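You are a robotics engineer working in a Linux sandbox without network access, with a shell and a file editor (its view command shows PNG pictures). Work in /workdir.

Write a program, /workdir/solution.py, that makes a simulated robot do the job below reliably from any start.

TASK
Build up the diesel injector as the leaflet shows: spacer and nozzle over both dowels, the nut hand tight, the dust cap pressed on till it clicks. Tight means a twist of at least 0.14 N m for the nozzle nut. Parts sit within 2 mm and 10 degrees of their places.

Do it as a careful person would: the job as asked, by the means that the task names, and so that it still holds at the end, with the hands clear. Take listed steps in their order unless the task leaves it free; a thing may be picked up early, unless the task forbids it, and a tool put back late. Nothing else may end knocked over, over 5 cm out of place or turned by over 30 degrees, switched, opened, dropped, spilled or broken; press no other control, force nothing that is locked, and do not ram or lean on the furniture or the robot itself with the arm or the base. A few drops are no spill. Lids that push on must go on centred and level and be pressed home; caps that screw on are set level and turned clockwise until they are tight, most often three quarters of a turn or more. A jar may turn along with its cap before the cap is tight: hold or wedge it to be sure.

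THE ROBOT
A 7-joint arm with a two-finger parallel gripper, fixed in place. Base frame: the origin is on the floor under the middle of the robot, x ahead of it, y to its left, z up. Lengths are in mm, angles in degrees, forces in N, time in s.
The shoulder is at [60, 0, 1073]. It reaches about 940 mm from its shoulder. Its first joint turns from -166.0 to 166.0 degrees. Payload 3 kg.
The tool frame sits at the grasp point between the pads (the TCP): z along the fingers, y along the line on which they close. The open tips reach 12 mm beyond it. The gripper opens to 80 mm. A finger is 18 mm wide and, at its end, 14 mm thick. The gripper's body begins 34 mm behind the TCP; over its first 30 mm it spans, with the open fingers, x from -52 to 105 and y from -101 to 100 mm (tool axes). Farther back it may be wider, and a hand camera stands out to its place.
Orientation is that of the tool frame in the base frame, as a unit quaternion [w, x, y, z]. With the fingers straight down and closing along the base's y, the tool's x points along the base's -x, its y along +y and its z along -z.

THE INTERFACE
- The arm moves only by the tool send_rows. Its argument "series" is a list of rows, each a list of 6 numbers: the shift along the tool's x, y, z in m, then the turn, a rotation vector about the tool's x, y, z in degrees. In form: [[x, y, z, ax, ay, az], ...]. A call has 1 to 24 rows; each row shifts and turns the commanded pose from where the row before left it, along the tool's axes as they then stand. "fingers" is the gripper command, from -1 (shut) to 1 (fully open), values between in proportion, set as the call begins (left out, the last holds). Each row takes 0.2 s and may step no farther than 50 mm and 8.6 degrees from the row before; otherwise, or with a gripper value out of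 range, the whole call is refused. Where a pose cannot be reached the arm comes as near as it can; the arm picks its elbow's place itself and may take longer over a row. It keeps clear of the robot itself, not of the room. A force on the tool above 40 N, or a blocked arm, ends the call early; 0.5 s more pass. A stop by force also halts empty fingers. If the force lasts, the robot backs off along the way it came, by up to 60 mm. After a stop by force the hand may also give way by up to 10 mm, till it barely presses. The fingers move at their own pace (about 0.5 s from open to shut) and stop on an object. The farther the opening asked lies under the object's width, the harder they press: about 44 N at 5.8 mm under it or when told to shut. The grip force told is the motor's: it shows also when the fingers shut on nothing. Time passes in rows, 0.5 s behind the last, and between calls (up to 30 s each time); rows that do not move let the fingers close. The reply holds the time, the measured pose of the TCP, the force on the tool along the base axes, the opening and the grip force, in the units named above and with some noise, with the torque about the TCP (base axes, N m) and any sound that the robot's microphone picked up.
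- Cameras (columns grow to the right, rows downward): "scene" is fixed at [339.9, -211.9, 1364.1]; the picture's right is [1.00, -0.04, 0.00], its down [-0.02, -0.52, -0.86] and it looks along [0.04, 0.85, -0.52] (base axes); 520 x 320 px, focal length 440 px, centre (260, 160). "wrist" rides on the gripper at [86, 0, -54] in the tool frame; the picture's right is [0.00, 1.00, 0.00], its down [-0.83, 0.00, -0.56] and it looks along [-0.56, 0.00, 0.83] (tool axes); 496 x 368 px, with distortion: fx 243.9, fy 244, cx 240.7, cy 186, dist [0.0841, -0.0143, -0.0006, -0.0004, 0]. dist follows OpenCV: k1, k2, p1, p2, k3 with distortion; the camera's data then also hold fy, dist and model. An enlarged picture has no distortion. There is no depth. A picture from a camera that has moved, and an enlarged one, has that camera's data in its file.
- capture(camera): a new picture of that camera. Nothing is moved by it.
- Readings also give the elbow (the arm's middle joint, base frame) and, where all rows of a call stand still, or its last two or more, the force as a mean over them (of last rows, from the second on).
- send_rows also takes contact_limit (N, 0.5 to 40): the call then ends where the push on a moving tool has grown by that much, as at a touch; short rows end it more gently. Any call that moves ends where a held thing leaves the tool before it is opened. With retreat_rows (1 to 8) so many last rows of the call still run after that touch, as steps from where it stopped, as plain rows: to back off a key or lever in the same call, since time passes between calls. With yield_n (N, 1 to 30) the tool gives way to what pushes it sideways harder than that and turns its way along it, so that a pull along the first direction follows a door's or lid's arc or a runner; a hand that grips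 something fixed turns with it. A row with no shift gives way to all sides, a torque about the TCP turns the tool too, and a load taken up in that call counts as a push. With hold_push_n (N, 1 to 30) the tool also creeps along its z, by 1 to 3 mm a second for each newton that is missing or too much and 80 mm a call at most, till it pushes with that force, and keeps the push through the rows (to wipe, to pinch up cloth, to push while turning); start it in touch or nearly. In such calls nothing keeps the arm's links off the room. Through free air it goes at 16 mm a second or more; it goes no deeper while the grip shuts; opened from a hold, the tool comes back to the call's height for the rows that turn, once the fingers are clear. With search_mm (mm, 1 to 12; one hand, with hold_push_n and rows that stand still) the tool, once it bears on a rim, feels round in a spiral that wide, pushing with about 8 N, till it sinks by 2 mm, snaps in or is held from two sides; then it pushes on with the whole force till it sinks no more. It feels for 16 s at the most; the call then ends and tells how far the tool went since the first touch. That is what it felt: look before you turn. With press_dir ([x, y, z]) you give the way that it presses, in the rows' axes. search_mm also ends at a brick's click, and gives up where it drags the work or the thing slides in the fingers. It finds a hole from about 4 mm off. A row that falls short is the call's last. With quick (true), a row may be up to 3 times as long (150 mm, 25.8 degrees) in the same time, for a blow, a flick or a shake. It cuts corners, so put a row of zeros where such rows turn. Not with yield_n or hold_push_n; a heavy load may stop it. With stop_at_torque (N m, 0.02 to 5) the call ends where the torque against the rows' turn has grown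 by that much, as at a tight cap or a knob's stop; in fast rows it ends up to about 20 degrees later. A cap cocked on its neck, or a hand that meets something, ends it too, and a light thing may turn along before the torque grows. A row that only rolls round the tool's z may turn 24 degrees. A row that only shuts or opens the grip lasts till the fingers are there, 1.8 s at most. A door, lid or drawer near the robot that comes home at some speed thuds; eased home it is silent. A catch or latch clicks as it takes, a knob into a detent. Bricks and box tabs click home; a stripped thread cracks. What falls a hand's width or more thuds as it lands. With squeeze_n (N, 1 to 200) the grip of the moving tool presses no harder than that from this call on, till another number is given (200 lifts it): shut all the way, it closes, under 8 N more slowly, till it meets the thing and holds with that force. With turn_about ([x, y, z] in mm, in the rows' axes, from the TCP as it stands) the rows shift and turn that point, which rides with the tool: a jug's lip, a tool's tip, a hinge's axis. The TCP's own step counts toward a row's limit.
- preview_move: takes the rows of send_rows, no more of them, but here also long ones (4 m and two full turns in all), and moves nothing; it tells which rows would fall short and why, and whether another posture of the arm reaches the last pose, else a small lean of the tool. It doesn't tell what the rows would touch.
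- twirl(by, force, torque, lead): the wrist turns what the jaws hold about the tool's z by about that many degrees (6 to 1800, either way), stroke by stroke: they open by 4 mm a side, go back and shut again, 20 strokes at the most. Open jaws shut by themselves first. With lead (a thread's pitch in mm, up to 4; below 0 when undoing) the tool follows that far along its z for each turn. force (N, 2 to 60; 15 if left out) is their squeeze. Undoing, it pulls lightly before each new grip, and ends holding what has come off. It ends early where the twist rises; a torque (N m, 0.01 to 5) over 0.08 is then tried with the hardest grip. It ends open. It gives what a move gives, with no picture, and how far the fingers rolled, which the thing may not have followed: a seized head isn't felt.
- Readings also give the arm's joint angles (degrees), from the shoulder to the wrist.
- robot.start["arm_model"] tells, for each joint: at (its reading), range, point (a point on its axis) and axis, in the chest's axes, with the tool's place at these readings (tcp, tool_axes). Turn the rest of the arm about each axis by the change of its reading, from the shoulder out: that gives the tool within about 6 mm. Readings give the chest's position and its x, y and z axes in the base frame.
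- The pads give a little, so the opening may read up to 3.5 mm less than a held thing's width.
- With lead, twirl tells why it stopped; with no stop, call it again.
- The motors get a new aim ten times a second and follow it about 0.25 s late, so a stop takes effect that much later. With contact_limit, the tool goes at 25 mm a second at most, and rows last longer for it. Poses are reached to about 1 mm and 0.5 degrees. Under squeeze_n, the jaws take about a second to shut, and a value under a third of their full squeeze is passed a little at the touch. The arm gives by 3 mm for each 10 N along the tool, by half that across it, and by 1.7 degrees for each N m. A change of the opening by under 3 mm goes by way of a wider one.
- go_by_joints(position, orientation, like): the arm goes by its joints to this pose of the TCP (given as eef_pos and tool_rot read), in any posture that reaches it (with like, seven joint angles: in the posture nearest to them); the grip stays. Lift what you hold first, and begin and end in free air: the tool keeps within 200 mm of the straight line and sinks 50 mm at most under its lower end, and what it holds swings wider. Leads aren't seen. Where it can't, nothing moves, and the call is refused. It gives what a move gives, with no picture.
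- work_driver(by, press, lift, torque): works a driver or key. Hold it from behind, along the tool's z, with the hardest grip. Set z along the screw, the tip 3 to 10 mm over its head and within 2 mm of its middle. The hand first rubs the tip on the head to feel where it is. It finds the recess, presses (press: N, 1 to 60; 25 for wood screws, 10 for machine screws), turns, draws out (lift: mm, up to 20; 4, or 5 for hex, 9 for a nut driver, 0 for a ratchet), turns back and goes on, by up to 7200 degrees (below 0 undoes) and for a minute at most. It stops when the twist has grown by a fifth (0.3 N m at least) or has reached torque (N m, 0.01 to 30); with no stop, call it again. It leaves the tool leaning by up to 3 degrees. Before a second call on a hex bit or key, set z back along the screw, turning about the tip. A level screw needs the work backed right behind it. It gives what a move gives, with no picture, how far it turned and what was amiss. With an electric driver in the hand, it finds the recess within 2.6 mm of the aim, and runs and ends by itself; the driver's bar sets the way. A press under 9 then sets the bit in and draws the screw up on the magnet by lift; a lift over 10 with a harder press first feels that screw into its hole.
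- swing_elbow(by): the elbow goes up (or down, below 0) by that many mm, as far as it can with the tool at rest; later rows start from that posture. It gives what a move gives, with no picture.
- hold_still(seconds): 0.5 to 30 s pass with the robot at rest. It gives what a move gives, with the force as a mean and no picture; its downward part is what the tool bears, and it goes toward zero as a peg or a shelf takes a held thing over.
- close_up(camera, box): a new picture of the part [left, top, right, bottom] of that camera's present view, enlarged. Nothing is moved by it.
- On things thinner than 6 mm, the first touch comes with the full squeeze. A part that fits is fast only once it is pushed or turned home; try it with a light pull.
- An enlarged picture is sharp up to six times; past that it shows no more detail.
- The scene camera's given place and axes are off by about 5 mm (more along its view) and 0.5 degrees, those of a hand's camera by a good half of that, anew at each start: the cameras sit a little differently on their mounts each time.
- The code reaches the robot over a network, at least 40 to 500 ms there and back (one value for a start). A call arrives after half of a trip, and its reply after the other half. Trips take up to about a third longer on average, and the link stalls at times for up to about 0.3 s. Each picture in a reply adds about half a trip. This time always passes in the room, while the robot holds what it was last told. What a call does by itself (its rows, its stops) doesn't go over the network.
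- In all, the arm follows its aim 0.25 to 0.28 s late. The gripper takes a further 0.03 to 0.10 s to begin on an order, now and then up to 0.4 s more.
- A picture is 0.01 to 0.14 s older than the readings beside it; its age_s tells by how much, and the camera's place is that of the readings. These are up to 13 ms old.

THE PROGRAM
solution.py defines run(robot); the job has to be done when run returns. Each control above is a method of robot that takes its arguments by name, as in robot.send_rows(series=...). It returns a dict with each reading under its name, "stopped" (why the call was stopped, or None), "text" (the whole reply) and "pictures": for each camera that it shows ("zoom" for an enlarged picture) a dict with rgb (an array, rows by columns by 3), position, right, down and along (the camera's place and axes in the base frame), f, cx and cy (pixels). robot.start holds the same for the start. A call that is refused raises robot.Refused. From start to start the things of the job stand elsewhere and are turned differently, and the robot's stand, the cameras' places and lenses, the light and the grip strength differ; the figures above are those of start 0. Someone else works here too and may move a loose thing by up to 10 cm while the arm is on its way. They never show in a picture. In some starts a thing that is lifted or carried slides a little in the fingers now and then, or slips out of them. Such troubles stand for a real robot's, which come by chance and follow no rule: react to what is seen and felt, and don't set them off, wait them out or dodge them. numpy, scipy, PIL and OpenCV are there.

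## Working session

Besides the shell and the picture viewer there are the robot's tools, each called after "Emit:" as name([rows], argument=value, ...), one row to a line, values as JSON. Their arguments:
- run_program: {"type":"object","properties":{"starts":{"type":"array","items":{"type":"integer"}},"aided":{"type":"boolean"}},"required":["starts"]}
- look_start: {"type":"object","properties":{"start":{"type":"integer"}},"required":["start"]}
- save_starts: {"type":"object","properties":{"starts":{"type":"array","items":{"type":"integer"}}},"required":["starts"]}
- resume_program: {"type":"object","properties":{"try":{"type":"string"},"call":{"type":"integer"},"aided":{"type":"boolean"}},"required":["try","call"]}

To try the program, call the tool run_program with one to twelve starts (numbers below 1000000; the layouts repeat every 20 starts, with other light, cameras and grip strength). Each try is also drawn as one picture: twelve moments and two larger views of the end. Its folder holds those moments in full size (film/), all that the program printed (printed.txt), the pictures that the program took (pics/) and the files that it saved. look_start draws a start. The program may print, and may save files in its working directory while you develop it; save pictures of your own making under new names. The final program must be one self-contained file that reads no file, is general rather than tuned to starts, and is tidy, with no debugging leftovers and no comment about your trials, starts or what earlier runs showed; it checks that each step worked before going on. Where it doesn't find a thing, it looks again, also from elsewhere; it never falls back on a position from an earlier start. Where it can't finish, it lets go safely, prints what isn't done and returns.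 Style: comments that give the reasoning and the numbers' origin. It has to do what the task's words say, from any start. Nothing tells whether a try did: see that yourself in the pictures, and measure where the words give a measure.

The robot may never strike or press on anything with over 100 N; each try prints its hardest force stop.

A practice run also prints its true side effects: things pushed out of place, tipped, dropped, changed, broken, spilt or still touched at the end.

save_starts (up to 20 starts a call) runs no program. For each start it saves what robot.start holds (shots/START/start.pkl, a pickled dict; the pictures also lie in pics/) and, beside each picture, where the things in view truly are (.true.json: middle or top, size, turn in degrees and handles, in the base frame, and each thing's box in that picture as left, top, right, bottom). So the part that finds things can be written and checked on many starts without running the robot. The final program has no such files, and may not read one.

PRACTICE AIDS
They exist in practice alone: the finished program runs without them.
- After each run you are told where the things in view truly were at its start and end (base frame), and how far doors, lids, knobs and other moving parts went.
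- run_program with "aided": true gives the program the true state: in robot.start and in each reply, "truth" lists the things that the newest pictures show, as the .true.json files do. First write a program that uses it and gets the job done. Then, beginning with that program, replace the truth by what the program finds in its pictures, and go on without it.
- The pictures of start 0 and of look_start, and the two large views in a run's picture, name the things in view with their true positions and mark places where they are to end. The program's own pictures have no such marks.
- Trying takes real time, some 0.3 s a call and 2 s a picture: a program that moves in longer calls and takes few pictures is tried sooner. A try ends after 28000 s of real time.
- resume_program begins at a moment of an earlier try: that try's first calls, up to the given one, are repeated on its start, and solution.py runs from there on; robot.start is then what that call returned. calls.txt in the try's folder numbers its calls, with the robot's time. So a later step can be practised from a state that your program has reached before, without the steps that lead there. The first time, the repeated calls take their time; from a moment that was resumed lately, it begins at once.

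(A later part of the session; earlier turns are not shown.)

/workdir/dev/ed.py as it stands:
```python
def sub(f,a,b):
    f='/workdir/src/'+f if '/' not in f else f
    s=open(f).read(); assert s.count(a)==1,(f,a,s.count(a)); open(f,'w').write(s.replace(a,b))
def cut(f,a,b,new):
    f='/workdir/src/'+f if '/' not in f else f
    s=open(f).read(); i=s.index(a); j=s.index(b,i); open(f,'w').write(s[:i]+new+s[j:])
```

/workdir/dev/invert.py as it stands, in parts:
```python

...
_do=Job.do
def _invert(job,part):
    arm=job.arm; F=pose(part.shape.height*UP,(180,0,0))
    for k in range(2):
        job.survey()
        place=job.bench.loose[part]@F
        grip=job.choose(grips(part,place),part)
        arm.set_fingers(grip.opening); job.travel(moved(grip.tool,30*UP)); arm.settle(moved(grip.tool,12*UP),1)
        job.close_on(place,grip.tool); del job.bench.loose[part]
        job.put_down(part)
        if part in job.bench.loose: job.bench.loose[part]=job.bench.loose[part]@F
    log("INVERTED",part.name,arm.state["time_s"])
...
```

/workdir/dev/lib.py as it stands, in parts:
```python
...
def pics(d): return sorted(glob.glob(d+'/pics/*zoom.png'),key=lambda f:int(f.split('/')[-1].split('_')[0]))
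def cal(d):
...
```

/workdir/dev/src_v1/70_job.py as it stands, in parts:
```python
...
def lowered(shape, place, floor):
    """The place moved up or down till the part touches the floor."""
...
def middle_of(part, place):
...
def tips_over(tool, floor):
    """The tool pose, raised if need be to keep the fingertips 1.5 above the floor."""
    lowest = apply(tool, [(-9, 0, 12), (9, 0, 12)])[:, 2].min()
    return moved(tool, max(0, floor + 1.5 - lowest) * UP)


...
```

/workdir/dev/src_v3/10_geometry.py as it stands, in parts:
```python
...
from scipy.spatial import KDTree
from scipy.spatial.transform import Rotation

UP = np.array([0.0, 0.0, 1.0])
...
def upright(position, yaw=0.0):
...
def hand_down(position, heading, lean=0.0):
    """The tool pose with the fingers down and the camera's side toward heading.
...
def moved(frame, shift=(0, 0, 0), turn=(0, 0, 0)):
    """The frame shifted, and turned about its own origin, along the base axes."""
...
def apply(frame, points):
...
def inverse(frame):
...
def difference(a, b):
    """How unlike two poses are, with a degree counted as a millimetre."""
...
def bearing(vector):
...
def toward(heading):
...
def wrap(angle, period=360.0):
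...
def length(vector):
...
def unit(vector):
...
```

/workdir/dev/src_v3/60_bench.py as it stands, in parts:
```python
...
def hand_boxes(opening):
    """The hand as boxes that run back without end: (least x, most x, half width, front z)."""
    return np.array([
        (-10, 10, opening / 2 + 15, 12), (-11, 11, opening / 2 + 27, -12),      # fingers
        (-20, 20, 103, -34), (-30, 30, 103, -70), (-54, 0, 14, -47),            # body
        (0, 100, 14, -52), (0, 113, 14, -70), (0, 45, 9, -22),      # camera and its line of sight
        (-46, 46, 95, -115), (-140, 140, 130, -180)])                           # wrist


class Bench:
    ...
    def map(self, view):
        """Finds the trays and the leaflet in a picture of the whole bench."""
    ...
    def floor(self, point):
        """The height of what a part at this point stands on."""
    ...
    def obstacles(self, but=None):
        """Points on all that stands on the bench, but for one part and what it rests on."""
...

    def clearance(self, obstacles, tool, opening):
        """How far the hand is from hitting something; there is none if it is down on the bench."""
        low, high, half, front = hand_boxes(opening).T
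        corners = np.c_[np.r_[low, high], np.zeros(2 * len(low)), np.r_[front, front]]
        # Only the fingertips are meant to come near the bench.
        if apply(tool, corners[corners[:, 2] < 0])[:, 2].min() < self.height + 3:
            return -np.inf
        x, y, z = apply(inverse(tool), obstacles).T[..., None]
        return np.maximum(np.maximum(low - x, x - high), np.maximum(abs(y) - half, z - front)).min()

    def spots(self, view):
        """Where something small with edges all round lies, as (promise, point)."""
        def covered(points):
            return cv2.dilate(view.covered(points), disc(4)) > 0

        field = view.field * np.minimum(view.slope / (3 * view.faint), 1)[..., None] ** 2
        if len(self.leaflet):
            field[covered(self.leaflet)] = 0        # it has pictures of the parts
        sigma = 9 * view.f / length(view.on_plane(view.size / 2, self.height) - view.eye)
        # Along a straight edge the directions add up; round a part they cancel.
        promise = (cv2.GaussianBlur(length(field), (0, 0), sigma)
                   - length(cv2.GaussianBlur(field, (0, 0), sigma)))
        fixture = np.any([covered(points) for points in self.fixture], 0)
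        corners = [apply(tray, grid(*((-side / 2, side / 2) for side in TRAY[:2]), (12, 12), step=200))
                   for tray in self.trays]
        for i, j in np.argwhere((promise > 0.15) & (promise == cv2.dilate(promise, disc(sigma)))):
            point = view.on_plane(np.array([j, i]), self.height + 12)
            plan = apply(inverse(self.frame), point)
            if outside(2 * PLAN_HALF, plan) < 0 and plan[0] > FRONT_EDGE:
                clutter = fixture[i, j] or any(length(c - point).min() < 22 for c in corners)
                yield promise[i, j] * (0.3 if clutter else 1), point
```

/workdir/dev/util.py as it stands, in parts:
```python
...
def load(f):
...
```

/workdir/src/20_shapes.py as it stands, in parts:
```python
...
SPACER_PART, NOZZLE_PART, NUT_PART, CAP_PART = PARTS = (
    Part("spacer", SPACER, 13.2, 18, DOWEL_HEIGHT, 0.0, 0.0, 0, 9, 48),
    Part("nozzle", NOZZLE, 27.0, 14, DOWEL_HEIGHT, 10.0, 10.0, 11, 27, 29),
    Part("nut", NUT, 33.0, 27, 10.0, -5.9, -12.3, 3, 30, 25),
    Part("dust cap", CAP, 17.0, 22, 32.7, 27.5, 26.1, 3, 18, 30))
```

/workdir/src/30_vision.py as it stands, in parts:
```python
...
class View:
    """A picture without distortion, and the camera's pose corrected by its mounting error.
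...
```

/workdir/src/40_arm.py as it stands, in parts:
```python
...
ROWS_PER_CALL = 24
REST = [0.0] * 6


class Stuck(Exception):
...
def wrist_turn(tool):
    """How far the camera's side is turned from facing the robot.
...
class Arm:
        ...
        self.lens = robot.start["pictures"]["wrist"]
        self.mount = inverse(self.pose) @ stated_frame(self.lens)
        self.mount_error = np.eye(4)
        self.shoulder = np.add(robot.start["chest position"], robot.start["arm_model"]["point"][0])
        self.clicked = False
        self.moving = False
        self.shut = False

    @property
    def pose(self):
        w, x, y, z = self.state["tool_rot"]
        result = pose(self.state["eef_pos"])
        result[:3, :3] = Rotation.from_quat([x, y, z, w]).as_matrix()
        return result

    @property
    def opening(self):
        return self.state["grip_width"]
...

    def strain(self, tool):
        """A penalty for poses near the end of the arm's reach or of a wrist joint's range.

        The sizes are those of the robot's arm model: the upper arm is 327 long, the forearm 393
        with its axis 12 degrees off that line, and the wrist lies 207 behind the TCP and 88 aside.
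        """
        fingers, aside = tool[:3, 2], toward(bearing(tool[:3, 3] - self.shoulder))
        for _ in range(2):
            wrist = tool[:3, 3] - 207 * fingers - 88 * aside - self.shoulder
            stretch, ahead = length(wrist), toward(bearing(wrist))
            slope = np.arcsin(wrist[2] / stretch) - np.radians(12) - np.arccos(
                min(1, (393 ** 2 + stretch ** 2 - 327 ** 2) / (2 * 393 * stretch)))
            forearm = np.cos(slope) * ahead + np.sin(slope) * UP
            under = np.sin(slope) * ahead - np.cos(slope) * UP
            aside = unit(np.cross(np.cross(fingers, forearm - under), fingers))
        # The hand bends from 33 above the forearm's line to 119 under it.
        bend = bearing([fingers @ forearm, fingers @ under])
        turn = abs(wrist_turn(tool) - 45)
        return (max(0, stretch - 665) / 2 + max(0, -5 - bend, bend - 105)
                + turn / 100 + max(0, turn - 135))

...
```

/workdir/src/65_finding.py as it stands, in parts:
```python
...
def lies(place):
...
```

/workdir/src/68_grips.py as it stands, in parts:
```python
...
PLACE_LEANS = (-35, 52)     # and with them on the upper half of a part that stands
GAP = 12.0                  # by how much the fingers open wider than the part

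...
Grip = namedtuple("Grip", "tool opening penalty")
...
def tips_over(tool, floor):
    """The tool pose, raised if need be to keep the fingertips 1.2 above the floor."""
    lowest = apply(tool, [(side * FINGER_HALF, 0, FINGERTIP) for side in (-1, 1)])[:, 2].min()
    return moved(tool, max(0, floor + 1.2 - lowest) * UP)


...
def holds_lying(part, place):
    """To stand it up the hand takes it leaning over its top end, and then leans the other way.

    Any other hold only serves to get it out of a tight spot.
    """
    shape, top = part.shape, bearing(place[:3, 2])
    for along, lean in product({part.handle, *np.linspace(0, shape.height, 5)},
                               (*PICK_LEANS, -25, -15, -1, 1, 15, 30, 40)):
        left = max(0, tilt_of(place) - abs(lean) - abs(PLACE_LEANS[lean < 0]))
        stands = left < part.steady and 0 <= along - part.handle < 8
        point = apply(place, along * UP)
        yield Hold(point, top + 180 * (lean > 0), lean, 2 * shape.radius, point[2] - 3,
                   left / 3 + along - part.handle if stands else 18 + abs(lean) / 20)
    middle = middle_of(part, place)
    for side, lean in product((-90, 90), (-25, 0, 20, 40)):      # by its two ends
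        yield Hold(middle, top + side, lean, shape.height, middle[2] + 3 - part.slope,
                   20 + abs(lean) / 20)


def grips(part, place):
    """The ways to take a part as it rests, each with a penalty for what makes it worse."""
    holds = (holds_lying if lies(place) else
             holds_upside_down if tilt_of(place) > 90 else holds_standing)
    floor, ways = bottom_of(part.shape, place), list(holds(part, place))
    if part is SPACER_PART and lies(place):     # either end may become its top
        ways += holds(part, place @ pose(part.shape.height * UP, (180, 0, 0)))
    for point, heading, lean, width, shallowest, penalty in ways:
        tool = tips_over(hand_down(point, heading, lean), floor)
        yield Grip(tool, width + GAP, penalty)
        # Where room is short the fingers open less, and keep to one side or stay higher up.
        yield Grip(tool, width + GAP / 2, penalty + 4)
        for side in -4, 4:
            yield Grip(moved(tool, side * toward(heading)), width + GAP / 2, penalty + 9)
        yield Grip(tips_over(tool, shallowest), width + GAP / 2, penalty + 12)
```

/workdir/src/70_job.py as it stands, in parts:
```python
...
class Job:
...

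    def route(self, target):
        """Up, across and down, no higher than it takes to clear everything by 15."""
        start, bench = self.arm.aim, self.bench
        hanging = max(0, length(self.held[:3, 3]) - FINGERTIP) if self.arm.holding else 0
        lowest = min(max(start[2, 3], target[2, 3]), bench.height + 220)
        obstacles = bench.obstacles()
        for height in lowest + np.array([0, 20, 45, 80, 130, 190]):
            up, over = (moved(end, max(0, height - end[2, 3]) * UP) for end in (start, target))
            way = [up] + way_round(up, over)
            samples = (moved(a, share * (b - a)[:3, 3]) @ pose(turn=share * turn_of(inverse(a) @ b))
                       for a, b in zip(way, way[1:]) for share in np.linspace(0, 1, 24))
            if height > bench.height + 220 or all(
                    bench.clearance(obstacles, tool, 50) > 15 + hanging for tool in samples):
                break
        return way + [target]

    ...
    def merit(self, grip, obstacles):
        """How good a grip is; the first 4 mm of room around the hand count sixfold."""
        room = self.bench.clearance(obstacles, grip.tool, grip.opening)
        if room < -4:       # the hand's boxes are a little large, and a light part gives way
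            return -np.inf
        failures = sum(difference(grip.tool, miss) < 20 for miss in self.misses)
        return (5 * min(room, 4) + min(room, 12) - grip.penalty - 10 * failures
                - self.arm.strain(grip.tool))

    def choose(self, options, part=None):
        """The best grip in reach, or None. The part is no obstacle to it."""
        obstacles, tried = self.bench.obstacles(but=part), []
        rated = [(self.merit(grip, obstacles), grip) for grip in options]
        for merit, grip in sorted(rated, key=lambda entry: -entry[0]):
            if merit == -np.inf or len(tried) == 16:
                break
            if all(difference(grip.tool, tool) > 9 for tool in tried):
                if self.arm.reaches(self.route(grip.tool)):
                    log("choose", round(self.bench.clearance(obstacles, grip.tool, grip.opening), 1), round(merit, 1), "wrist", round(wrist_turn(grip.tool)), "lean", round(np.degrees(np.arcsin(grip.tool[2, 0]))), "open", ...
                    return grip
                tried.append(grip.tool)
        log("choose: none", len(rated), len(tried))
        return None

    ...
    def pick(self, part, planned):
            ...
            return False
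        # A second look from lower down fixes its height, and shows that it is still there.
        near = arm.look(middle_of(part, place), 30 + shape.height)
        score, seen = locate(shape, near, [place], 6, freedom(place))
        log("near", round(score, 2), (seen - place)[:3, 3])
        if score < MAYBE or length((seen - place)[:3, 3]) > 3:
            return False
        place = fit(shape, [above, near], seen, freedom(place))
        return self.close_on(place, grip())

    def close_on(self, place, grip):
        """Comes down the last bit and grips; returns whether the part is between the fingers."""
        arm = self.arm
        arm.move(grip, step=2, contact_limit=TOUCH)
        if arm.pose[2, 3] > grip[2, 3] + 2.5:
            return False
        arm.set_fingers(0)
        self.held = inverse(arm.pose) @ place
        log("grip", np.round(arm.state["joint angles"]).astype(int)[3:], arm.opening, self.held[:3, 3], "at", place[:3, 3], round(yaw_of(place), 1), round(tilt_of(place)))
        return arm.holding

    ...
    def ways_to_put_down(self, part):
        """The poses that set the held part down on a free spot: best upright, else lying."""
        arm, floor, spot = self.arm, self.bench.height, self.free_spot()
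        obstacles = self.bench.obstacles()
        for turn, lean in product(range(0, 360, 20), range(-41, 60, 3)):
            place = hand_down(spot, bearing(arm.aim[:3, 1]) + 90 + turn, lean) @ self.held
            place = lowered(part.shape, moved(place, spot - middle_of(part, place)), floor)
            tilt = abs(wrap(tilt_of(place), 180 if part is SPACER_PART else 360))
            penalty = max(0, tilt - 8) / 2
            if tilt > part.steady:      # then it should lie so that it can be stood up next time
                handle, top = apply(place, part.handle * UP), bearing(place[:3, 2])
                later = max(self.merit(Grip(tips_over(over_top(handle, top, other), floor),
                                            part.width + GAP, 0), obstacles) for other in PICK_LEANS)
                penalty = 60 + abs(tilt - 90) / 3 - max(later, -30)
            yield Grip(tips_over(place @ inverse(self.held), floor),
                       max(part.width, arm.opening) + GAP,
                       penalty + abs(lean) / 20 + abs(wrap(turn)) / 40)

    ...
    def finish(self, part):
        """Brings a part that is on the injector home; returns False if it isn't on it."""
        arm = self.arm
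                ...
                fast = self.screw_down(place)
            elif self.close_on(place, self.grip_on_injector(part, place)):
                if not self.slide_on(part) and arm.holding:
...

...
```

View /workdir/dev/m.png

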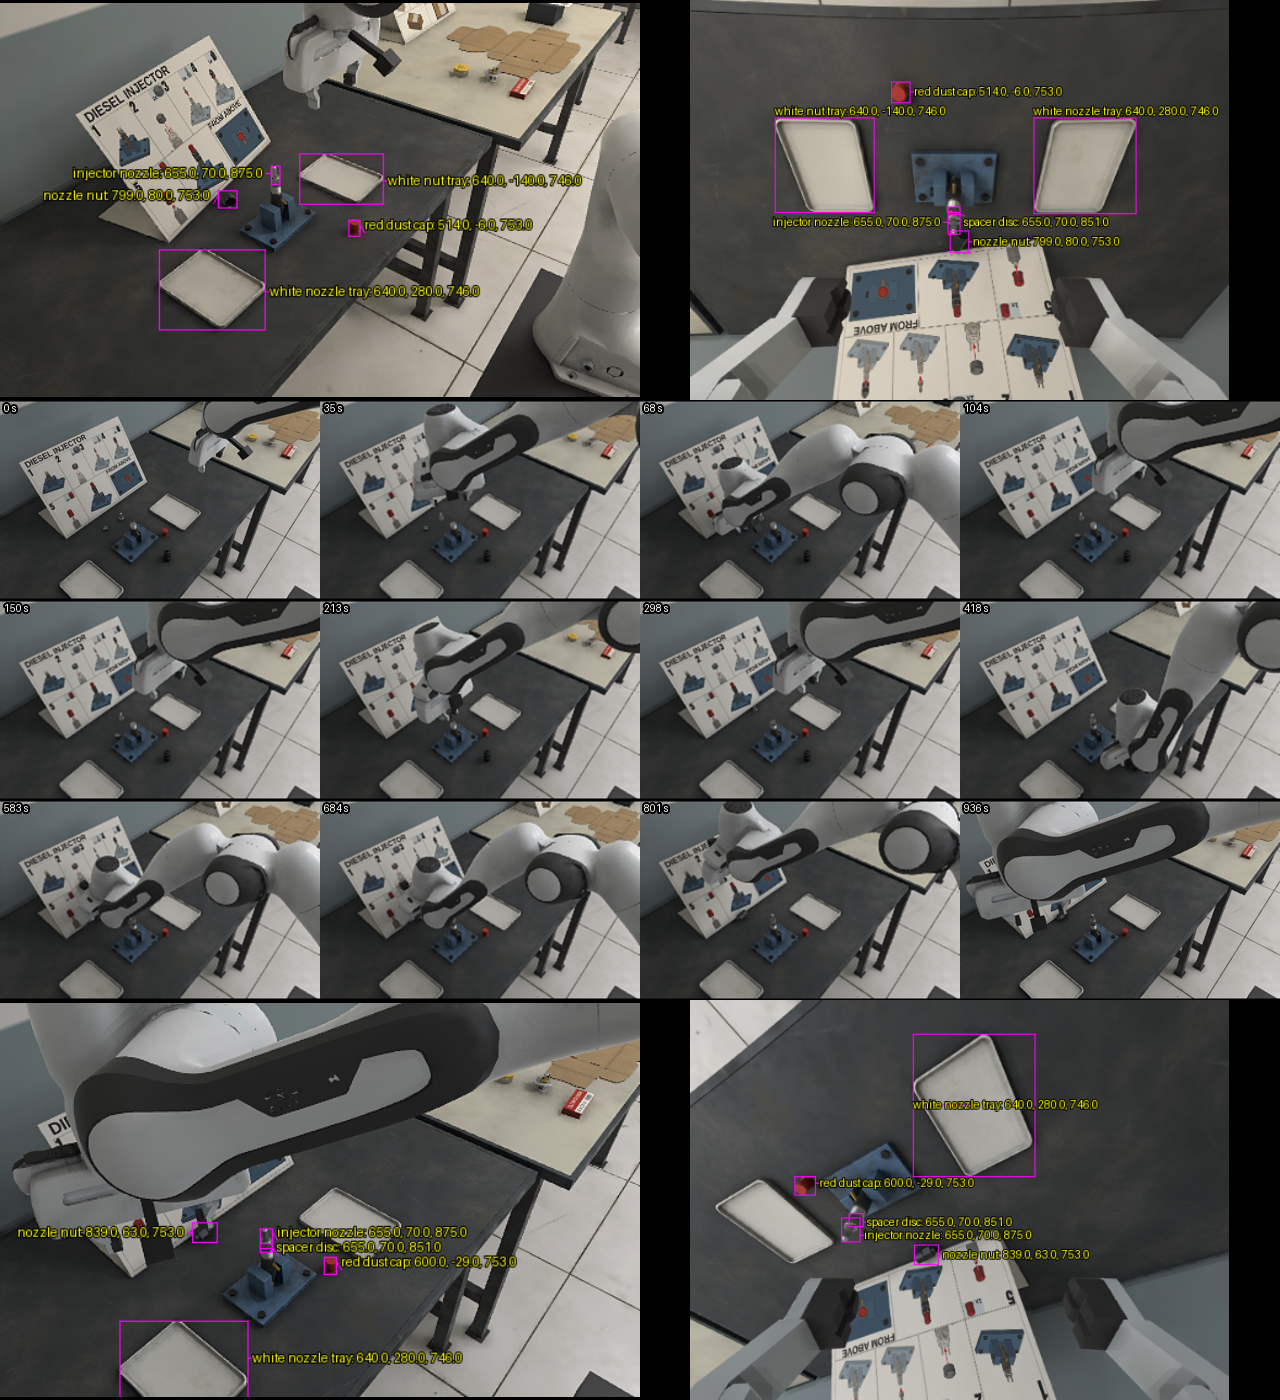

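```bash
cd /workdir && cp -r src dev/src_v4 && cat > /tmp/e4.py <<'E'
exec(open('/workdir/dev/ed.py').read())
cut('40_arm.py','    def strain(','    @property\n    def twisted','''    def posture(self, tool):
        """With the elbow up: the wrist's place, its axis, the forearm's line, and down from that.

        The sizes are those of the robot's arm model: the upper arm is 327 long, the forearm 393
        with its axis 12 degrees off that line, and the wrist lies 207 behind the TCP and 88 aside.
        """
        fingers, aside = tool[:3, 2], toward(bearing(tool[:3, 3] - self.shoulder))
        for _ in range(3):
            wrist = tool[:3, 3] - 207 * fingers - 88 * aside
            stretch, ahead = length(wrist - self.shoulder), toward(bearing(wrist - self.shoulder))
            slope = np.arcsin((wrist - self.shoulder)[2] / stretch) - np.radians(12) - np.arccos(
                min(1, (393 ** 2 + stretch ** 2 - 327 ** 2) / (2 * 393 * stretch)))
            forearm = np.cos(slope) * ahead + np.sin(slope) * UP
            under = np.sin(slope) * ahead - np.cos(slope) * UP
            axis = unit(np.cross(forearm - under, fingers))
            aside = np.cross(fingers, axis)
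        return wrist, axis, forearm, under

    def links(self, tool):
        """The middles of balls of LINK_RADIUS that hold the wrist and the forearm's end.

        The forearm joins the wrist from the left.
        """
        wrist, axis, forearm, _ = self.posture(tool)
        return np.array([tool[:3, 3] - 230 * tool[:3, 2], wrist]
                        + [wrist + 70 * axis - back * forearm for back in (0, 60, 120)])

    def strain(self, tool):
        """A penalty for poses near the end of the arm's reach or of a wrist joint's range."""
        wrist, _, forearm, under = self.posture(tool)
        # The hand bends from 33 above the forearm's line to 119 under it.
        bend = bearing([tool[:3, 2] @ forearm, tool[:3, 2] @ under])
        turn = abs(wrist_turn(tool) - 45)
        return (max(0, length(wrist - self.shoulder) - 665) / 2 + max(0, -5 - bend, bend - 105)
                + turn / 100 + max(0, turn - 135))

''')
sub('40_arm.py',"REST = [0.0] * 6\n","REST = [0.0] * 6\nLINK_RADIUS = 58.0      # the wrist's housings are about 100 across\n")
sub('60_bench.py',"        (-46, 46, 95, -115), (-140, 140, 130, -180)])                           # wrist","        (-46, 46, 95, -115)])                                                   # flange")
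cut('60_bench.py','    def clearance(','    def spots(','''    def clearance(self, obstacles, tool, opening, links):
        """How far the hand and the wrist's links are from hitting something."""
        low, high, half, front = hand_boxes(opening).T
        corners = np.c_[np.r_[low, high], np.zeros(2 * len(low)), np.r_[front, front]]
        # Only the fingertips are meant to come near the bench.
        if min(apply(tool, corners[corners[:, 2] < 0])[:, 2].min(),
               links[:, 2].min() - LINK_RADIUS) < self.height + 3:
            return -np.inf
        x, y, z = apply(inverse(tool), obstacles).T[..., None]
        gaps = np.maximum(np.maximum(low - x, x - high), np.maximum(abs(y) - half, z - front))
        return min(gaps.min(), cdist(links, obstacles).min() - LINK_RADIUS)

''')
sub('10_geometry.py',"from scipy.spatial.transform","from scipy.spatial.distance import cdist\nfrom scipy.spatial.transform")
sub('70_job.py','''    def route(self''','''    def room(self, obstacles, tool, opening):
        return self.bench.clearance(obstacles, tool, opening, self.arm.links(tool))

    def route(self''')
sub('70_job.py',"bench.clearance(obstacles, tool, 50) > 15","self.room(obstacles, tool, 50) > 15")
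sub('70_job.py','''        room = self.bench.clearance(obstacles, grip.tool, grip.opening)
        if room < -4:       # the hand's boxes are a little large, and a light part gives way
            return -np.inf
        failures = sum(difference(grip.tool, miss) < 20 for miss in self.misses)
''','''        room = self.room(obstacles, grip.tool, grip.opening)
        if room < -4:       # the hand's boxes are a little large, and a light part gives way
            return -np.inf
        failures = sum(difference(grip.tool, miss) < 15 for miss in self.misses)
        if failures > 2:
            return -np.inf
''')
sub('70_job.py','round(self.bench.clearance(obstacles, grip.tool, grip.opening), 1)','round(self.room(obstacles, grip.tool, grip.opening), 1)')
sub('70_job.py',"abs(wrap(turn)) / 40)","abs(wrap(turn)) / 20)")
sub('20_shapes.py','SPACER, 13.2,','SPACER, 14.2,')
sub('68_grips.py','''fingertips 1.2 above''','''fingertips 1.5 above''')
sub('68_grips.py','floor + 1.2 - lowest','floor + 1.5 - lowest')
sub('68_grips.py','''                   left / 3 + along - part.handle if stands else 18 + abs(lean) / 20)
''','''                   left / 3 + along - part.handle if stands else
                   18 + abs(lean) / 20 + abs(along - 0.35 * shape.height) / 4)     # by its weight
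''')
sub('68_grips.py',"product((-90, 90), (-25, 0, 20, 40)):      # by its two ends","product((-90, 90), range(-30, 41, 10)):      # by its two ends")
s=open('/workdir/src/68_grips.py').read()
s=s[:s.index('    for point, heading, lean, width, shallowest, penalty in ways:')]+'''    for point, heading, lean, width, shallowest, penalty in ways:
        tool = tips_over(hand_down(point, heading, lean), floor)
        yield Grip(tool, width + GAP, penalty)
        # Where room is short the fingers open less, and keep to one side or stay higher up.
        narrow = [Grip(tool, width + GAP / 2, penalty + 4),
                  Grip(moved(tool, -4 * toward(heading)), width + GAP / 2, penalty + 9),
                  Grip(moved(tool, 4 * toward(heading)), width + GAP / 2, penalty + 9),
                  Grip(tips_over(tool, shallowest), width + GAP / 2, penalty + 12)]
        yield from narrow
        # A part that lies can't be knocked over: the fingers may push it round and to their middle.
        for grip, (skew, offset) in product(narrow if lies(place) else [], ASKEW):
            yield Grip(moved(grip.tool, offset * tool[:3, 1], (0, 0, skew)),
                       grip.opening + abs(skew) / 3 + 2 * abs(offset),
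                       grip.penalty + abs(skew) / 2 + abs(offset) / 2)
'''
s=s.replace('''GAP = 12.0   ''','''ASKEW = [way for way in product((-12, 0, 12), (-12, 0, 12)) if any(way)]      # turn, and shift
GAP = 12.0   ''')
open('/workdir/src/68_grips.py','w').write(s)
E
python3 /tmp/e4.py; cat > dev/t22.py <<'E'
# offline: which resting poses can be gripped?
exec(open('/workdir/dev/lib.py').read())
import time
def log(*a): pass
class FakeArm(Arm):
    def __init__(s): s.shoulder=np.array([60,0,1073.])
def job_of(d):
    body,E=cal(d); J=Job(FakeArm(),body)
    for f in pics(d):
        c=json.load(open(f[:-4]+'.json'))
        if c['f']<260 and c['position'][2]>1100: J.bench.map(View(load(f),E)); break
    return J
def best(J,part,place):
    J.bench.loose={part:place}; ob=J.bench.obstacles(but=part)
    r=[(J.merit(g,ob),g) for g in grips(part,place)]
    m,g=max(r,key=lambda e:e[0])
    return m,J.room(ob,g.tool,g.opening),g,len(r)
def lying(J,part,xy,heading):
    p=upright(0,heading)@pose(turn=(0,90+part.slope,0))
    p=moved(p,np.r_[xy,0]-middle_of(part,p)); return lowered(part.shape,p,J.bench.floor(np.r_[xy,740]))
if __name__=='__main__':
  for d,xy in ('runs/025_start41',(798,81)),('runs/025_start33',(839,64)):
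    J=job_of(d); J.bench.built=47.6
    L=J.bench.leaflet; foot=L[L[:,2]<L[:,2].min()+1]; hd=bearing(foot[-1]-foot[0]); print('leaflet',foot[0],foot[-1],'dist',cdist([np.r_[xy,740]],foot).min())
    for h in hd,hd+180:
        t=time.time(); m,room,g,n=best(J,NUT_PART,lying(J,NUT_PART,xy,h))
        print(d,round(m,1),round(room,1),'wrist',round(wrist_turn(g.tool)),'lean',round(np.degrees(np.arcsin(g.tool[2,0]))),'open',g.opening,'pen',g.penalty,n,'%.1fs'%(time.time()-t))
E
python3 dev/t22.py
```

```text
leaflet [ 880.36 -161.78  740.24] [805.27 251.45 740.24] dist 37.6270747302484
runs/025_start41 -0.8 11.6 wrist 5 lean 0 open 51.0 pen 32.0 2590 5.0s
runs/025_start41 -0.8 11.6 wrist 5 lean 0 open 51.0 pen 32.0 2590 6.4s
leaflet [ 849.25 -199.55  739.53] [860.25 220.31 739.53] dist 17.236708364999643
runs/025_start33 0.7 5.1 wrist -6 lean -10 open 57.0 pen 20.5 2590 6.7s
runs/025_start33 0.7 5.1 wrist -6 lean -10 open 57.0 pen 20.5 2590 5.6s
```

```bash
cd /workdir && cat > dev/t23.py <<'E'
src=open('/workdir/dev/t22.py').read().split("if __name__")[0]; exec(src)
rng=np.random.default_rng(int(sys.argv[1]))
runs=['runs/025_start32','runs/025_start33','runs/025_start34','runs/025_start38','runs/025_start39','runs/025_start41','runs/022_start25','runs/022_start27','runs/022_start30','runs/022_start22']
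J={d:job_of(d) for d in runs}
for n in range(int(sys.argv[2])):
    d=runs[rng.integers(len(runs))]; j=J[d]; B=j.bench; k=rng.integers(4); part=PARTS[k]
    B.built=[17.3,17.3,47.6,47.6][k]; B.loose={}
    L=B.leaflet; foot=L[L[:,2]<L[:,2].min()+1]
    kind=rng.choice(['leaflet','plate','jaw','tray in','tray out'],p=[.3,.25,.15,.15,.15])
    if kind=='leaflet':
        p=foot[rng.integers(8,len(foot)-8)]; u=unit(foot[-1]-foot[0]); nrm=np.cross(UP,u); nrm*=np.sign(nrm@(B.frame[:3,3]-p))
    else:
        F,half=(B.frame,(50,70)) if kind=='plate' else (B.frame,(20,32)) if kind=='jaw' else (B.trays[rng.integers(len(B.trays))],(85,60))
        a=rng.integers(2); s=rng.choice([-1,1]); q=np.zeros(3); q[a]=s*(half[a]-4*(kind=='tray in')); q[1-a]=rng.uniform(-1,1)*(half[1-a]-25*(kind=='tray in'))
        p=apply(F,q); nrm=F[:3,a]*s*(-1 if kind=='tray in' else 1); u=F[:3,1-a]
    h=bearing(u)+rng.choice([0,180])+(0 if rng.random()<.6 else rng.uniform(-90,90))
    place=lying(j,part,(p+nrm*20)[:2],h); pts=apply(place,part.shape.points)
    place=moved(place,nrm*(0.5-((pts-p)@nrm).min()))
    m,room,g,_=best(j,part,place)
    print(d[-7:],part.name,kind,apply(inverse(B.frame),middle_of(part,place)).round(),'hd',round(wrap(h-bearing(u),180)),'merit',round(m,1),'room',round(room,1),'pen',round(g.penalty),'strain',round(j.arm.strain(g.tool)),flush=True)
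E
export OMP_NUM_THREADS=1 OPENBLAS_NUM_THREADS=1; (python3 dev/t23.py 1 70 > /tmp/c1.txt & python3 dev/t23.py 2 70 > /tmp/c2.txt; wait); cat /tmp/c1.txt /tmp/c2.txt | wc -l; cat /tmp/c1.txt /tmp/c2.txt | awk '{for(i=1;i<=NF;i++) if($i=="room" && ($(i+1)<1 || $(i+1)=="-inf")) print}'
```

```text
Still running in the background as job /tmp/bash_jobs.1000/a761524d561a (pid 6406).
```

```bash
cat /tmp/bash_jobs.1000/a761524d561a/stdout /tmp/bash_jobs.1000/a761524d561a/stderr; cat /tmp/c1.txt /tmp/c2.txt | awk '{for(i=1;i<=NF;i++) if($i=="strain" && $(i+1)>10) print}' | head -20
```

```text
140
start41 nozzle jaw [29.  6. 19.] hd 0 merit -36.2 room -0.7 pen 30 strain 1
start39 dust cap jaw [-32.  21.  23.] hd 0 merit -40.5 room -1.9 pen 22 strain 8
start39 spacer jaw [19. 41. 21.] hd 0 merit -48.5 room -2.6 pen 31 strain 2
start32 nut jaw [-38.  24.  25.] hd -28 merit -34.7 room -1.1 pen 22 strain 7
start27 nozzle jaw [29. 18. 19.] hd 17 merit -62.8 room -3.0 pen 42 strain 3
start27 nozzle jaw [-17. -41.  19.] hd 0 merit -37.3 room -1.8 pen 18 strain 8
start30 dust cap jaw [ 1. 44. 23.] hd 0 merit -53.0 room -2.0 pen 36 strain 5
start22 spacer jaw [  5. -41.  21.] hd 0 merit -41.6 room -1.9 pen 30 strain 0
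start41 nozzle leaflet [164.  56.   7.] hd 0 merit -17.7 room 0.6 pen 21 strain 0
start34 nozzle jaw [  7. -41.  19.] hd 0 merit -42.8 room -2.0 pen 30 strain 1
start39 dust cap jaw [32. -0. 23.] hd 0 merit -65.1 room 0.6 pen 30 strain 38
start25 dust cap jaw [32. -6. 23.] hd 0 merit -56.6 room -2.6 pen 40 strain 1
start32 nozzle leaflet [175.  37.   7.] hd 0 merit -19.1 room 0.4 pen 21 strain 0
start34 dust cap jaw [-35.  26.  23.] hd -79 merit -inf room -29.7 pen 22 strain 13
start25 spacer jaw [-17.  41.  21.] hd 0 merit -40.0 room -0.4 pen 36 strain 1
start34 dust cap jaw [-35.  13.  23.] hd 85 merit -inf room -29.9 pen 22 strain 1
start22 nozzle plate [ -3. -80.   7.] hd 21 merit -38.6 room 0.5 pen 41 strain 0
start39 nut leaflet [189. -28.  13.] hd 0 merit -42.0 room 5.9 pen 30 strain 38
start22 nozzle leaflet [188. -16.   7.] hd 0 merit -38.1 room 1.5 pen 30 strain 18
start22 nut leaflet [203.  62.  13.] hd 0 merit -34.5 room 3.2 pen 21 strain 32
start22 dust cap leaflet [199.  38.  11.] hd 0 merit -36.5 room 3.5 pen 33 strain 24
start39 nozzle leaflet [ 193. -258.    7.] hd 63 merit 4.2 room 6.6 pen 7 strain 15
start39 dust cap jaw [32. -0. 23.] hd 0 merit -65.1 room 0.6 pen 30 strain 38
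start34 dust cap jaw [-35.  26.  23.] hd -79 merit -inf room -29.7 pen 22 strain 13
start34 nut leaflet [189. -80.  13.] hd -82 merit -11.8 room 12.2 pen 22 strain 22
start39 nut leaflet [ 196. -178.   13.] hd 0 merit -18.3 room 4.7 pen 22 strain 21
start39 spacer leaflet [ 203. -233.    9.] hd -22 merit -41.4 room 3.9 pen 40 strain 25
```

```bash
cd /workdir && cat > /tmp/e5.py <<'E'
exec(open('/workdir/dev/ed.py').read())
s=open('/workdir/src/68_grips.py').read()
s+='''

def squeezed(part, place, tool):
    """Where shutting fingers push a part: to their middle, and if it lies, square to them."""
    across, middle = tool[:3, 1], middle_of(part, place)
    skew = wrap(bearing(across) - bearing(place[:3, 2]), 90) if lies(place) else 0
    place = moved(place, turn=(0, 0, skew))
    return moved(place, middle - middle_of(part, place) + across * (across @ (tool[:3, 3] - middle)))
'''
open('/workdir/src/68_grips.py','w').write(s)
sub('70_job.py',"return self.close_on(place, grip())","return self.close_on(part, place, grip())")
sub('70_job.py',"def close_on(self, place, grip)","def close_on(self, part, place, grip)")
sub('70_job.py',"self.close_on(place, self.grip_on","self.close_on(part, place, self.grip_on")
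sub('70_job.py',"        self.held = inverse(arm.pose) @ place\n        log(\"grip\"","        self.held = inverse(arm.pose) @ squeezed(part, place, arm.pose)\n        log(\"grip\"")
sub('70_job.py',"len(tried) == 16","len(tried) == 24")
sub('70_job.py',"difference(grip.tool, tool) > 9 for","difference(grip.tool, tool) > 14 for")
sub('/workdir/dev/invert.py',"job.close_on(place,","job.close_on(part,place,")
E
python3 /tmp/e5.py && ./build.sh
```

```text
1616 solution.py
```

Emit:
run_program(starts=[21,31,52,53,54,58,59,60,63,64,68,75])

```text
start 21: the program ran to its end; ended at 1338 s after 590 calls; force stops 0; side effects: none; picture: runs/026_start21/film.png
truly, at the start (base frame, mm): spacer disc middle [578.0, 398.0, 745.0], turned -161.0 degrees; injector nozzle middle [768.0, 165.0, 759.0], turned 18.0 degrees; nozzle nut middle [738.0, 49.0, 762.0], turned -61.0 degrees; red dust cap middle [514.0, -6.0, 753.0], turned 107.0 degrees; white nut tray middle [640.0, -140.0, 746.0], turned -90.0 degrees
truly, at the end (base frame, mm): nozzle nut middle [655.0, 70.0, 856.0], turned 141.0 degrees; red dust cap middle [655.0, 70.0, 885.0], turned 121.0 degrees; leaflet middle [934.0, 59.0, 873.0], turned -79.0 degrees; white nozzle tray middle [640.0, 280.0, 746.0], turned -90.0 degrees; white nut tray middle [640.0, -140.0, 746.0], turned -90.0 degrees

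start 31: the program ran to its end; ended at 589 s after 322 calls; force stops 0; side effects: none; picture: runs/026_start31/film.png
truly, at the start (base frame, mm): spacer disc middle [128.0, 401.0, 745.0], turned -35.0 degrees; injector nozzle middle [332.0, 234.0, 759.0], turned 154.0 degrees; nozzle nut middle [373.0, 216.0, 762.0], turned 49.0 degrees; red dust cap middle [410.0, 264.0, 753.0], turned 109.0 degrees; white nut tray middle [516.0, 247.0, 746.0], turned -45.0 degrees
truly, at the end (base frame, mm): nozzle nut middle [378.0, 407.0, 857.0], turned 121.0 degrees; red dust cap middle [378.0, 407.0, 885.0], turned 70.0 degrees; leaflet middle [576.0, 618.0, 873.0], turned -52.0 degrees; white nut tray middle [516.0, 247.0, 746.0], turned -45.0 degrees; white nozzle tray middle [219.0, 544.0, 746.0], turned -45.0 degrees

start 52: the program ran to its end; ended at 424 s after 224 calls; force stops 0; side effects: none; picture: runs/026_start52/film.png
truly, at the start (base frame, mm): spacer disc middle [282.0, 706.0, 749.0], turned -106.0 degrees; injector nozzle middle [438.0, 578.0, 759.0], turned -151.0 degrees; nozzle nut middle [581.0, 456.0, 762.0], turned 42.0 degrees; red dust cap middle [282.0, 389.0, 753.0], turned -179.0 degrees; white nozzle tray middle [259.0, 684.0, 746.0], turned -44.0 degrees
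truly, at the end (base frame, mm): nozzle nut middle [378.0, 477.0, 857.0], turned 68.0 degrees; red dust cap middle [378.0, 477.0, 885.0], turned -172.0 degrees; leaflet middle [575.0, 678.0, 873.0], turned -41.0 degrees; white nut tray middle [516.0, 318.0, 746.0], turned -45.0 degrees; white nozzle tray middle [259.0, 684.0, 746.0], turned -44.0 degrees

start 53: the program ran to its end; ended at 731 s after 401 calls; force stops 0; side effects: none; picture: runs/026_start53/film.png
truly, at the start (base frame, mm): spacer disc middle [785.0, 91.0, 745.0], turned -148.0 degrees; injector nozzle middle [775.0, 20.0, 759.0], turned 135.0 degrees; nozzle nut middle [530.0, 48.0, 762.0], turned -17.0 degrees; red dust cap middle [600.0, -30.0, 753.0], turned 65.0 degrees; white nut tray middle [640.0, -140.0, 746.0], turned -90.0 degrees; white nozzle tray middle [640.0, 280.0, 746.0], turned -90.0 degrees
truly, at the end (base frame, mm): nozzle nut middle [655.0, 70.0, 856.0], turned 20.0 degrees; red dust cap middle [655.0, 70.0, 885.0], turned 75.0 degrees; white nozzle tray middle [640.0, 280.0, 746.0], turned -90.0 degrees; white nut tray middle [640.0, -140.0, 746.0], turned -90.0 degrees; leaflet middle [947.0, 0.0, 873.0], turned -92.0 degrees

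start 54: the program ran to its end; ended at 404 s after 233 calls; force stops 0; side effects: none; picture: runs/026_start54/film.png
truly, at the start (base frame, mm): spacer disc middle [474.0, 284.0, 745.0], turned -33.0 degrees; injector nozzle middle [392.0, 619.0, 763.0], turned -79.0 degrees; nozzle nut middle [469.0, 566.0, 762.0], turned -29.0 degrees; red dust cap middle [410.0, 309.0, 753.0], turned 120.0 degrees; white nut tray middle [622.0, 283.0, 746.0], turned -45.0 degrees
truly, at the end (base frame, mm): nozzle nut middle [484.0, 442.0, 856.0], turned -2.0 degrees; red dust cap middle [484.0, 442.0, 885.0], turned 126.0 degrees; white nut tray middle [622.0, 283.0, 746.0], turned -45.0 degrees; white nozzle tray middle [366.0, 637.0, 746.0], turned -54.0 degrees; leaflet middle [761.0, 601.0, 873.0], turned -33.0 degrees

start 58: the program ran to its end; ended at 493 s after 284 calls; force stops 0; side effects: none; picture: runs/026_start58/film.png
truly, at the start (base frame, mm): spacer disc middle [475.0, 104.0, 745.0], turned -125.0 degrees; injector nozzle middle [447.0, -15.0, 759.0], turned -176.0 degrees; nozzle nut middle [397.0, 15.0, 762.0], turned -58.0 degrees; red dust cap middle [395.0, -46.0, 753.0], turned 157.0 degrees; white nut tray middle [540.0, -190.0, 746.0], turned -90.0 degrees
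truly, at the end (base frame, mm): nozzle nut middle [555.0, 20.0, 856.0], turned -43.0 degrees; red dust cap middle [555.0, 20.0, 885.0], turned 162.0 degrees; leaflet middle [813.0, 74.0, 873.0], turned -84.0 degrees; white nut tray middle [540.0, -190.0, 746.0], turned -90.0 degrees; white nozzle tray middle [540.0, 230.0, 746.0], turned -90.0 degrees

start 59: the program ran to its end; ended at 589 s after 323 calls; force stops 0; side effects: none; picture: runs/026_start59/film.png
truly, at the start (base frame, mm): spacer disc middle [341.0, 458.0, 745.0], turned 113.0 degrees; injector nozzle middle [409.0, 663.0, 759.0], turned 28.0 degrees; nozzle nut middle [438.0, 428.0, 762.0], turned 82.0 degrees; red dust cap middle [598.0, 303.0, 757.0], turned 64.0 degrees; white nut tray middle [550.0, 317.0, 746.0], turned -49.0 degrees
truly, at the end (base frame, mm): nozzle nut middle [449.0, 548.0, 857.0], turned 128.0 degrees; red dust cap middle [449.0, 548.0, 885.0], turned 31.0 degrees; white nozzle tray middle [290.0, 686.0, 746.0], turned -45.0 degrees; leaflet middle [753.0, 668.0, 873.0], turned -41.0 degrees; white nut tray middle [550.0, 317.0, 746.0], turned -49.0 degrees

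start 60: the program ran to its end; ended at 545 s after 266 calls; force stops 0; side effects: none; picture: runs/026_start60/film.png
truly, at the start (base frame, mm): spacer disc middle [447.0, 406.0, 745.0], turned 110.0 degrees; injector nozzle middle [507.0, 624.0, 759.0], turned -77.0 degrees; nozzle nut middle [388.0, 477.0, 762.0], turned -130.0 degrees; red dust cap middle [637.0, 489.0, 753.0], turned 179.0 degrees
truly, at the end (base frame, mm): nozzle nut middle [520.0, 477.0, 856.0], turned 179.0 degrees; red dust cap middle [520.0, 477.0, 885.0], turned -102.0 degrees; leaflet middle [644.0, 717.0, 873.0], turned -49.0 degrees; white nozzle tray middle [361.0, 615.0, 746.0], turned -45.0 degrees; white nut tray middle [658.0, 318.0, 746.0], turned -45.0 degrees

start 63: the program ran to its end; ended at 438 s after 223 calls; force stops 0; side effects: none; picture: runs/026_start63/film.png
truly, at the start (base frame, mm): spacer disc middle [324.0, 602.0, 745.0], turned -42.0 degrees; injector nozzle middle [123.0, 455.0, 759.0], turned -85.0 degrees; nozzle nut middle [432.0, 568.0, 762.0], turned -106.0 degrees; red dust cap middle [553.0, 318.0, 757.0], turned 158.0 degrees; white nozzle tray middle [220.0, 614.0, 746.0], turned -79.0 degrees
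truly, at the end (base frame, mm): nozzle nut middle [343.0, 442.0, 856.0], turned -53.0 degrees; red dust cap middle [343.0, 442.0, 885.0], turned 134.0 degrees; white nut tray middle [521.0, 350.0, 746.0], turned -67.0 degrees; white nozzle tray middle [220.0, 614.0, 746.0], turned -79.0 degrees; leaflet middle [636.0, 576.0, 873.0], turned -42.0 degrees

start 64: the program ran to its end; ended at 708 s after 327 calls; force stops 0; side effects: none; picture: runs/026_start64/film.png
truly, at the start (base frame, mm): spacer disc middle [560.0, 222.0, 745.0], turned -86.0 degrees; injector nozzle middle [681.0, 44.0, 759.0], turned 4.0 degrees; nozzle nut middle [851.0, -116.0, 766.0], turned -165.0 degrees; red dust cap middle [848.0, 119.0, 753.0], turned 48.0 degrees
truly, at the end (base frame, mm): nozzle nut middle [755.0, 120.0, 856.0], turned -96.0 degrees; red dust cap middle [755.0, 120.0, 885.0], turned -49.0 degrees; white nut tray middle [791.0, -82.0, 746.0], turned -101.0 degrees; white nozzle tray middle [740.0, 330.0, 746.0], turned -90.0 degrees; leaflet middle [1062.0, 147.0, 873.0], turned -74.0 degrees

start 68: the program ran to its end; ended at 891 s after 451 calls; force stops 0; side effects: none; picture: runs/026_start68/film.png
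truly, at the start (base frame, mm): spacer disc middle [566.0, 610.0, 745.0], turned -77.0 degrees; injector nozzle middle [523.0, 351.0, 759.0], turned 90.0 degrees; nozzle nut middle [670.0, 498.0, 762.0], turned 152.0 degrees; red dust cap middle [551.0, 260.0, 753.0], turned 130.0 degrees
truly, at the end (base frame, mm): nozzle nut middle [555.0, 442.0, 856.0], turned 171.0 degrees; red dust cap middle [555.0, 442.0, 885.0], turned 123.0 degrees; white nozzle tray middle [462.0, 628.0, 746.0], turned -75.0 degrees; white nut tray middle [693.0, 283.0, 746.0], turned -45.0 degrees; leaflet middle [784.0, 666.0, 873.0], turned -36.0 degrees

start 75: the program ran to its end; ended at 604 s after 330 calls; force stops 0; side effects: none; picture: runs/026_start75/film.png
truly, at the start (base frame, mm): spacer disc middle [288.0, 431.0, 745.0], turned 122.0 degrees; injector nozzle middle [291.0, 799.0, 759.0], turned 85.0 degrees; nozzle nut middle [352.0, 312.0, 762.0], turned 47.0 degrees; red dust cap middle [495.0, 583.0, 753.0], turned -119.0 degrees
truly, at the end (base frame, mm): nozzle nut middle [414.0, 513.0, 856.0], turned 7.0 degrees; red dust cap middle [414.0, 513.0, 885.0], turned -104.0 degrees; leaflet middle [562.0, 757.0, 873.0], turned -36.0 degrees; white nut tray middle [552.0, 354.0, 746.0], turned -45.0 degrees; white nozzle tray middle [255.0, 651.0, 746.0], turned -45.0 degrees
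```

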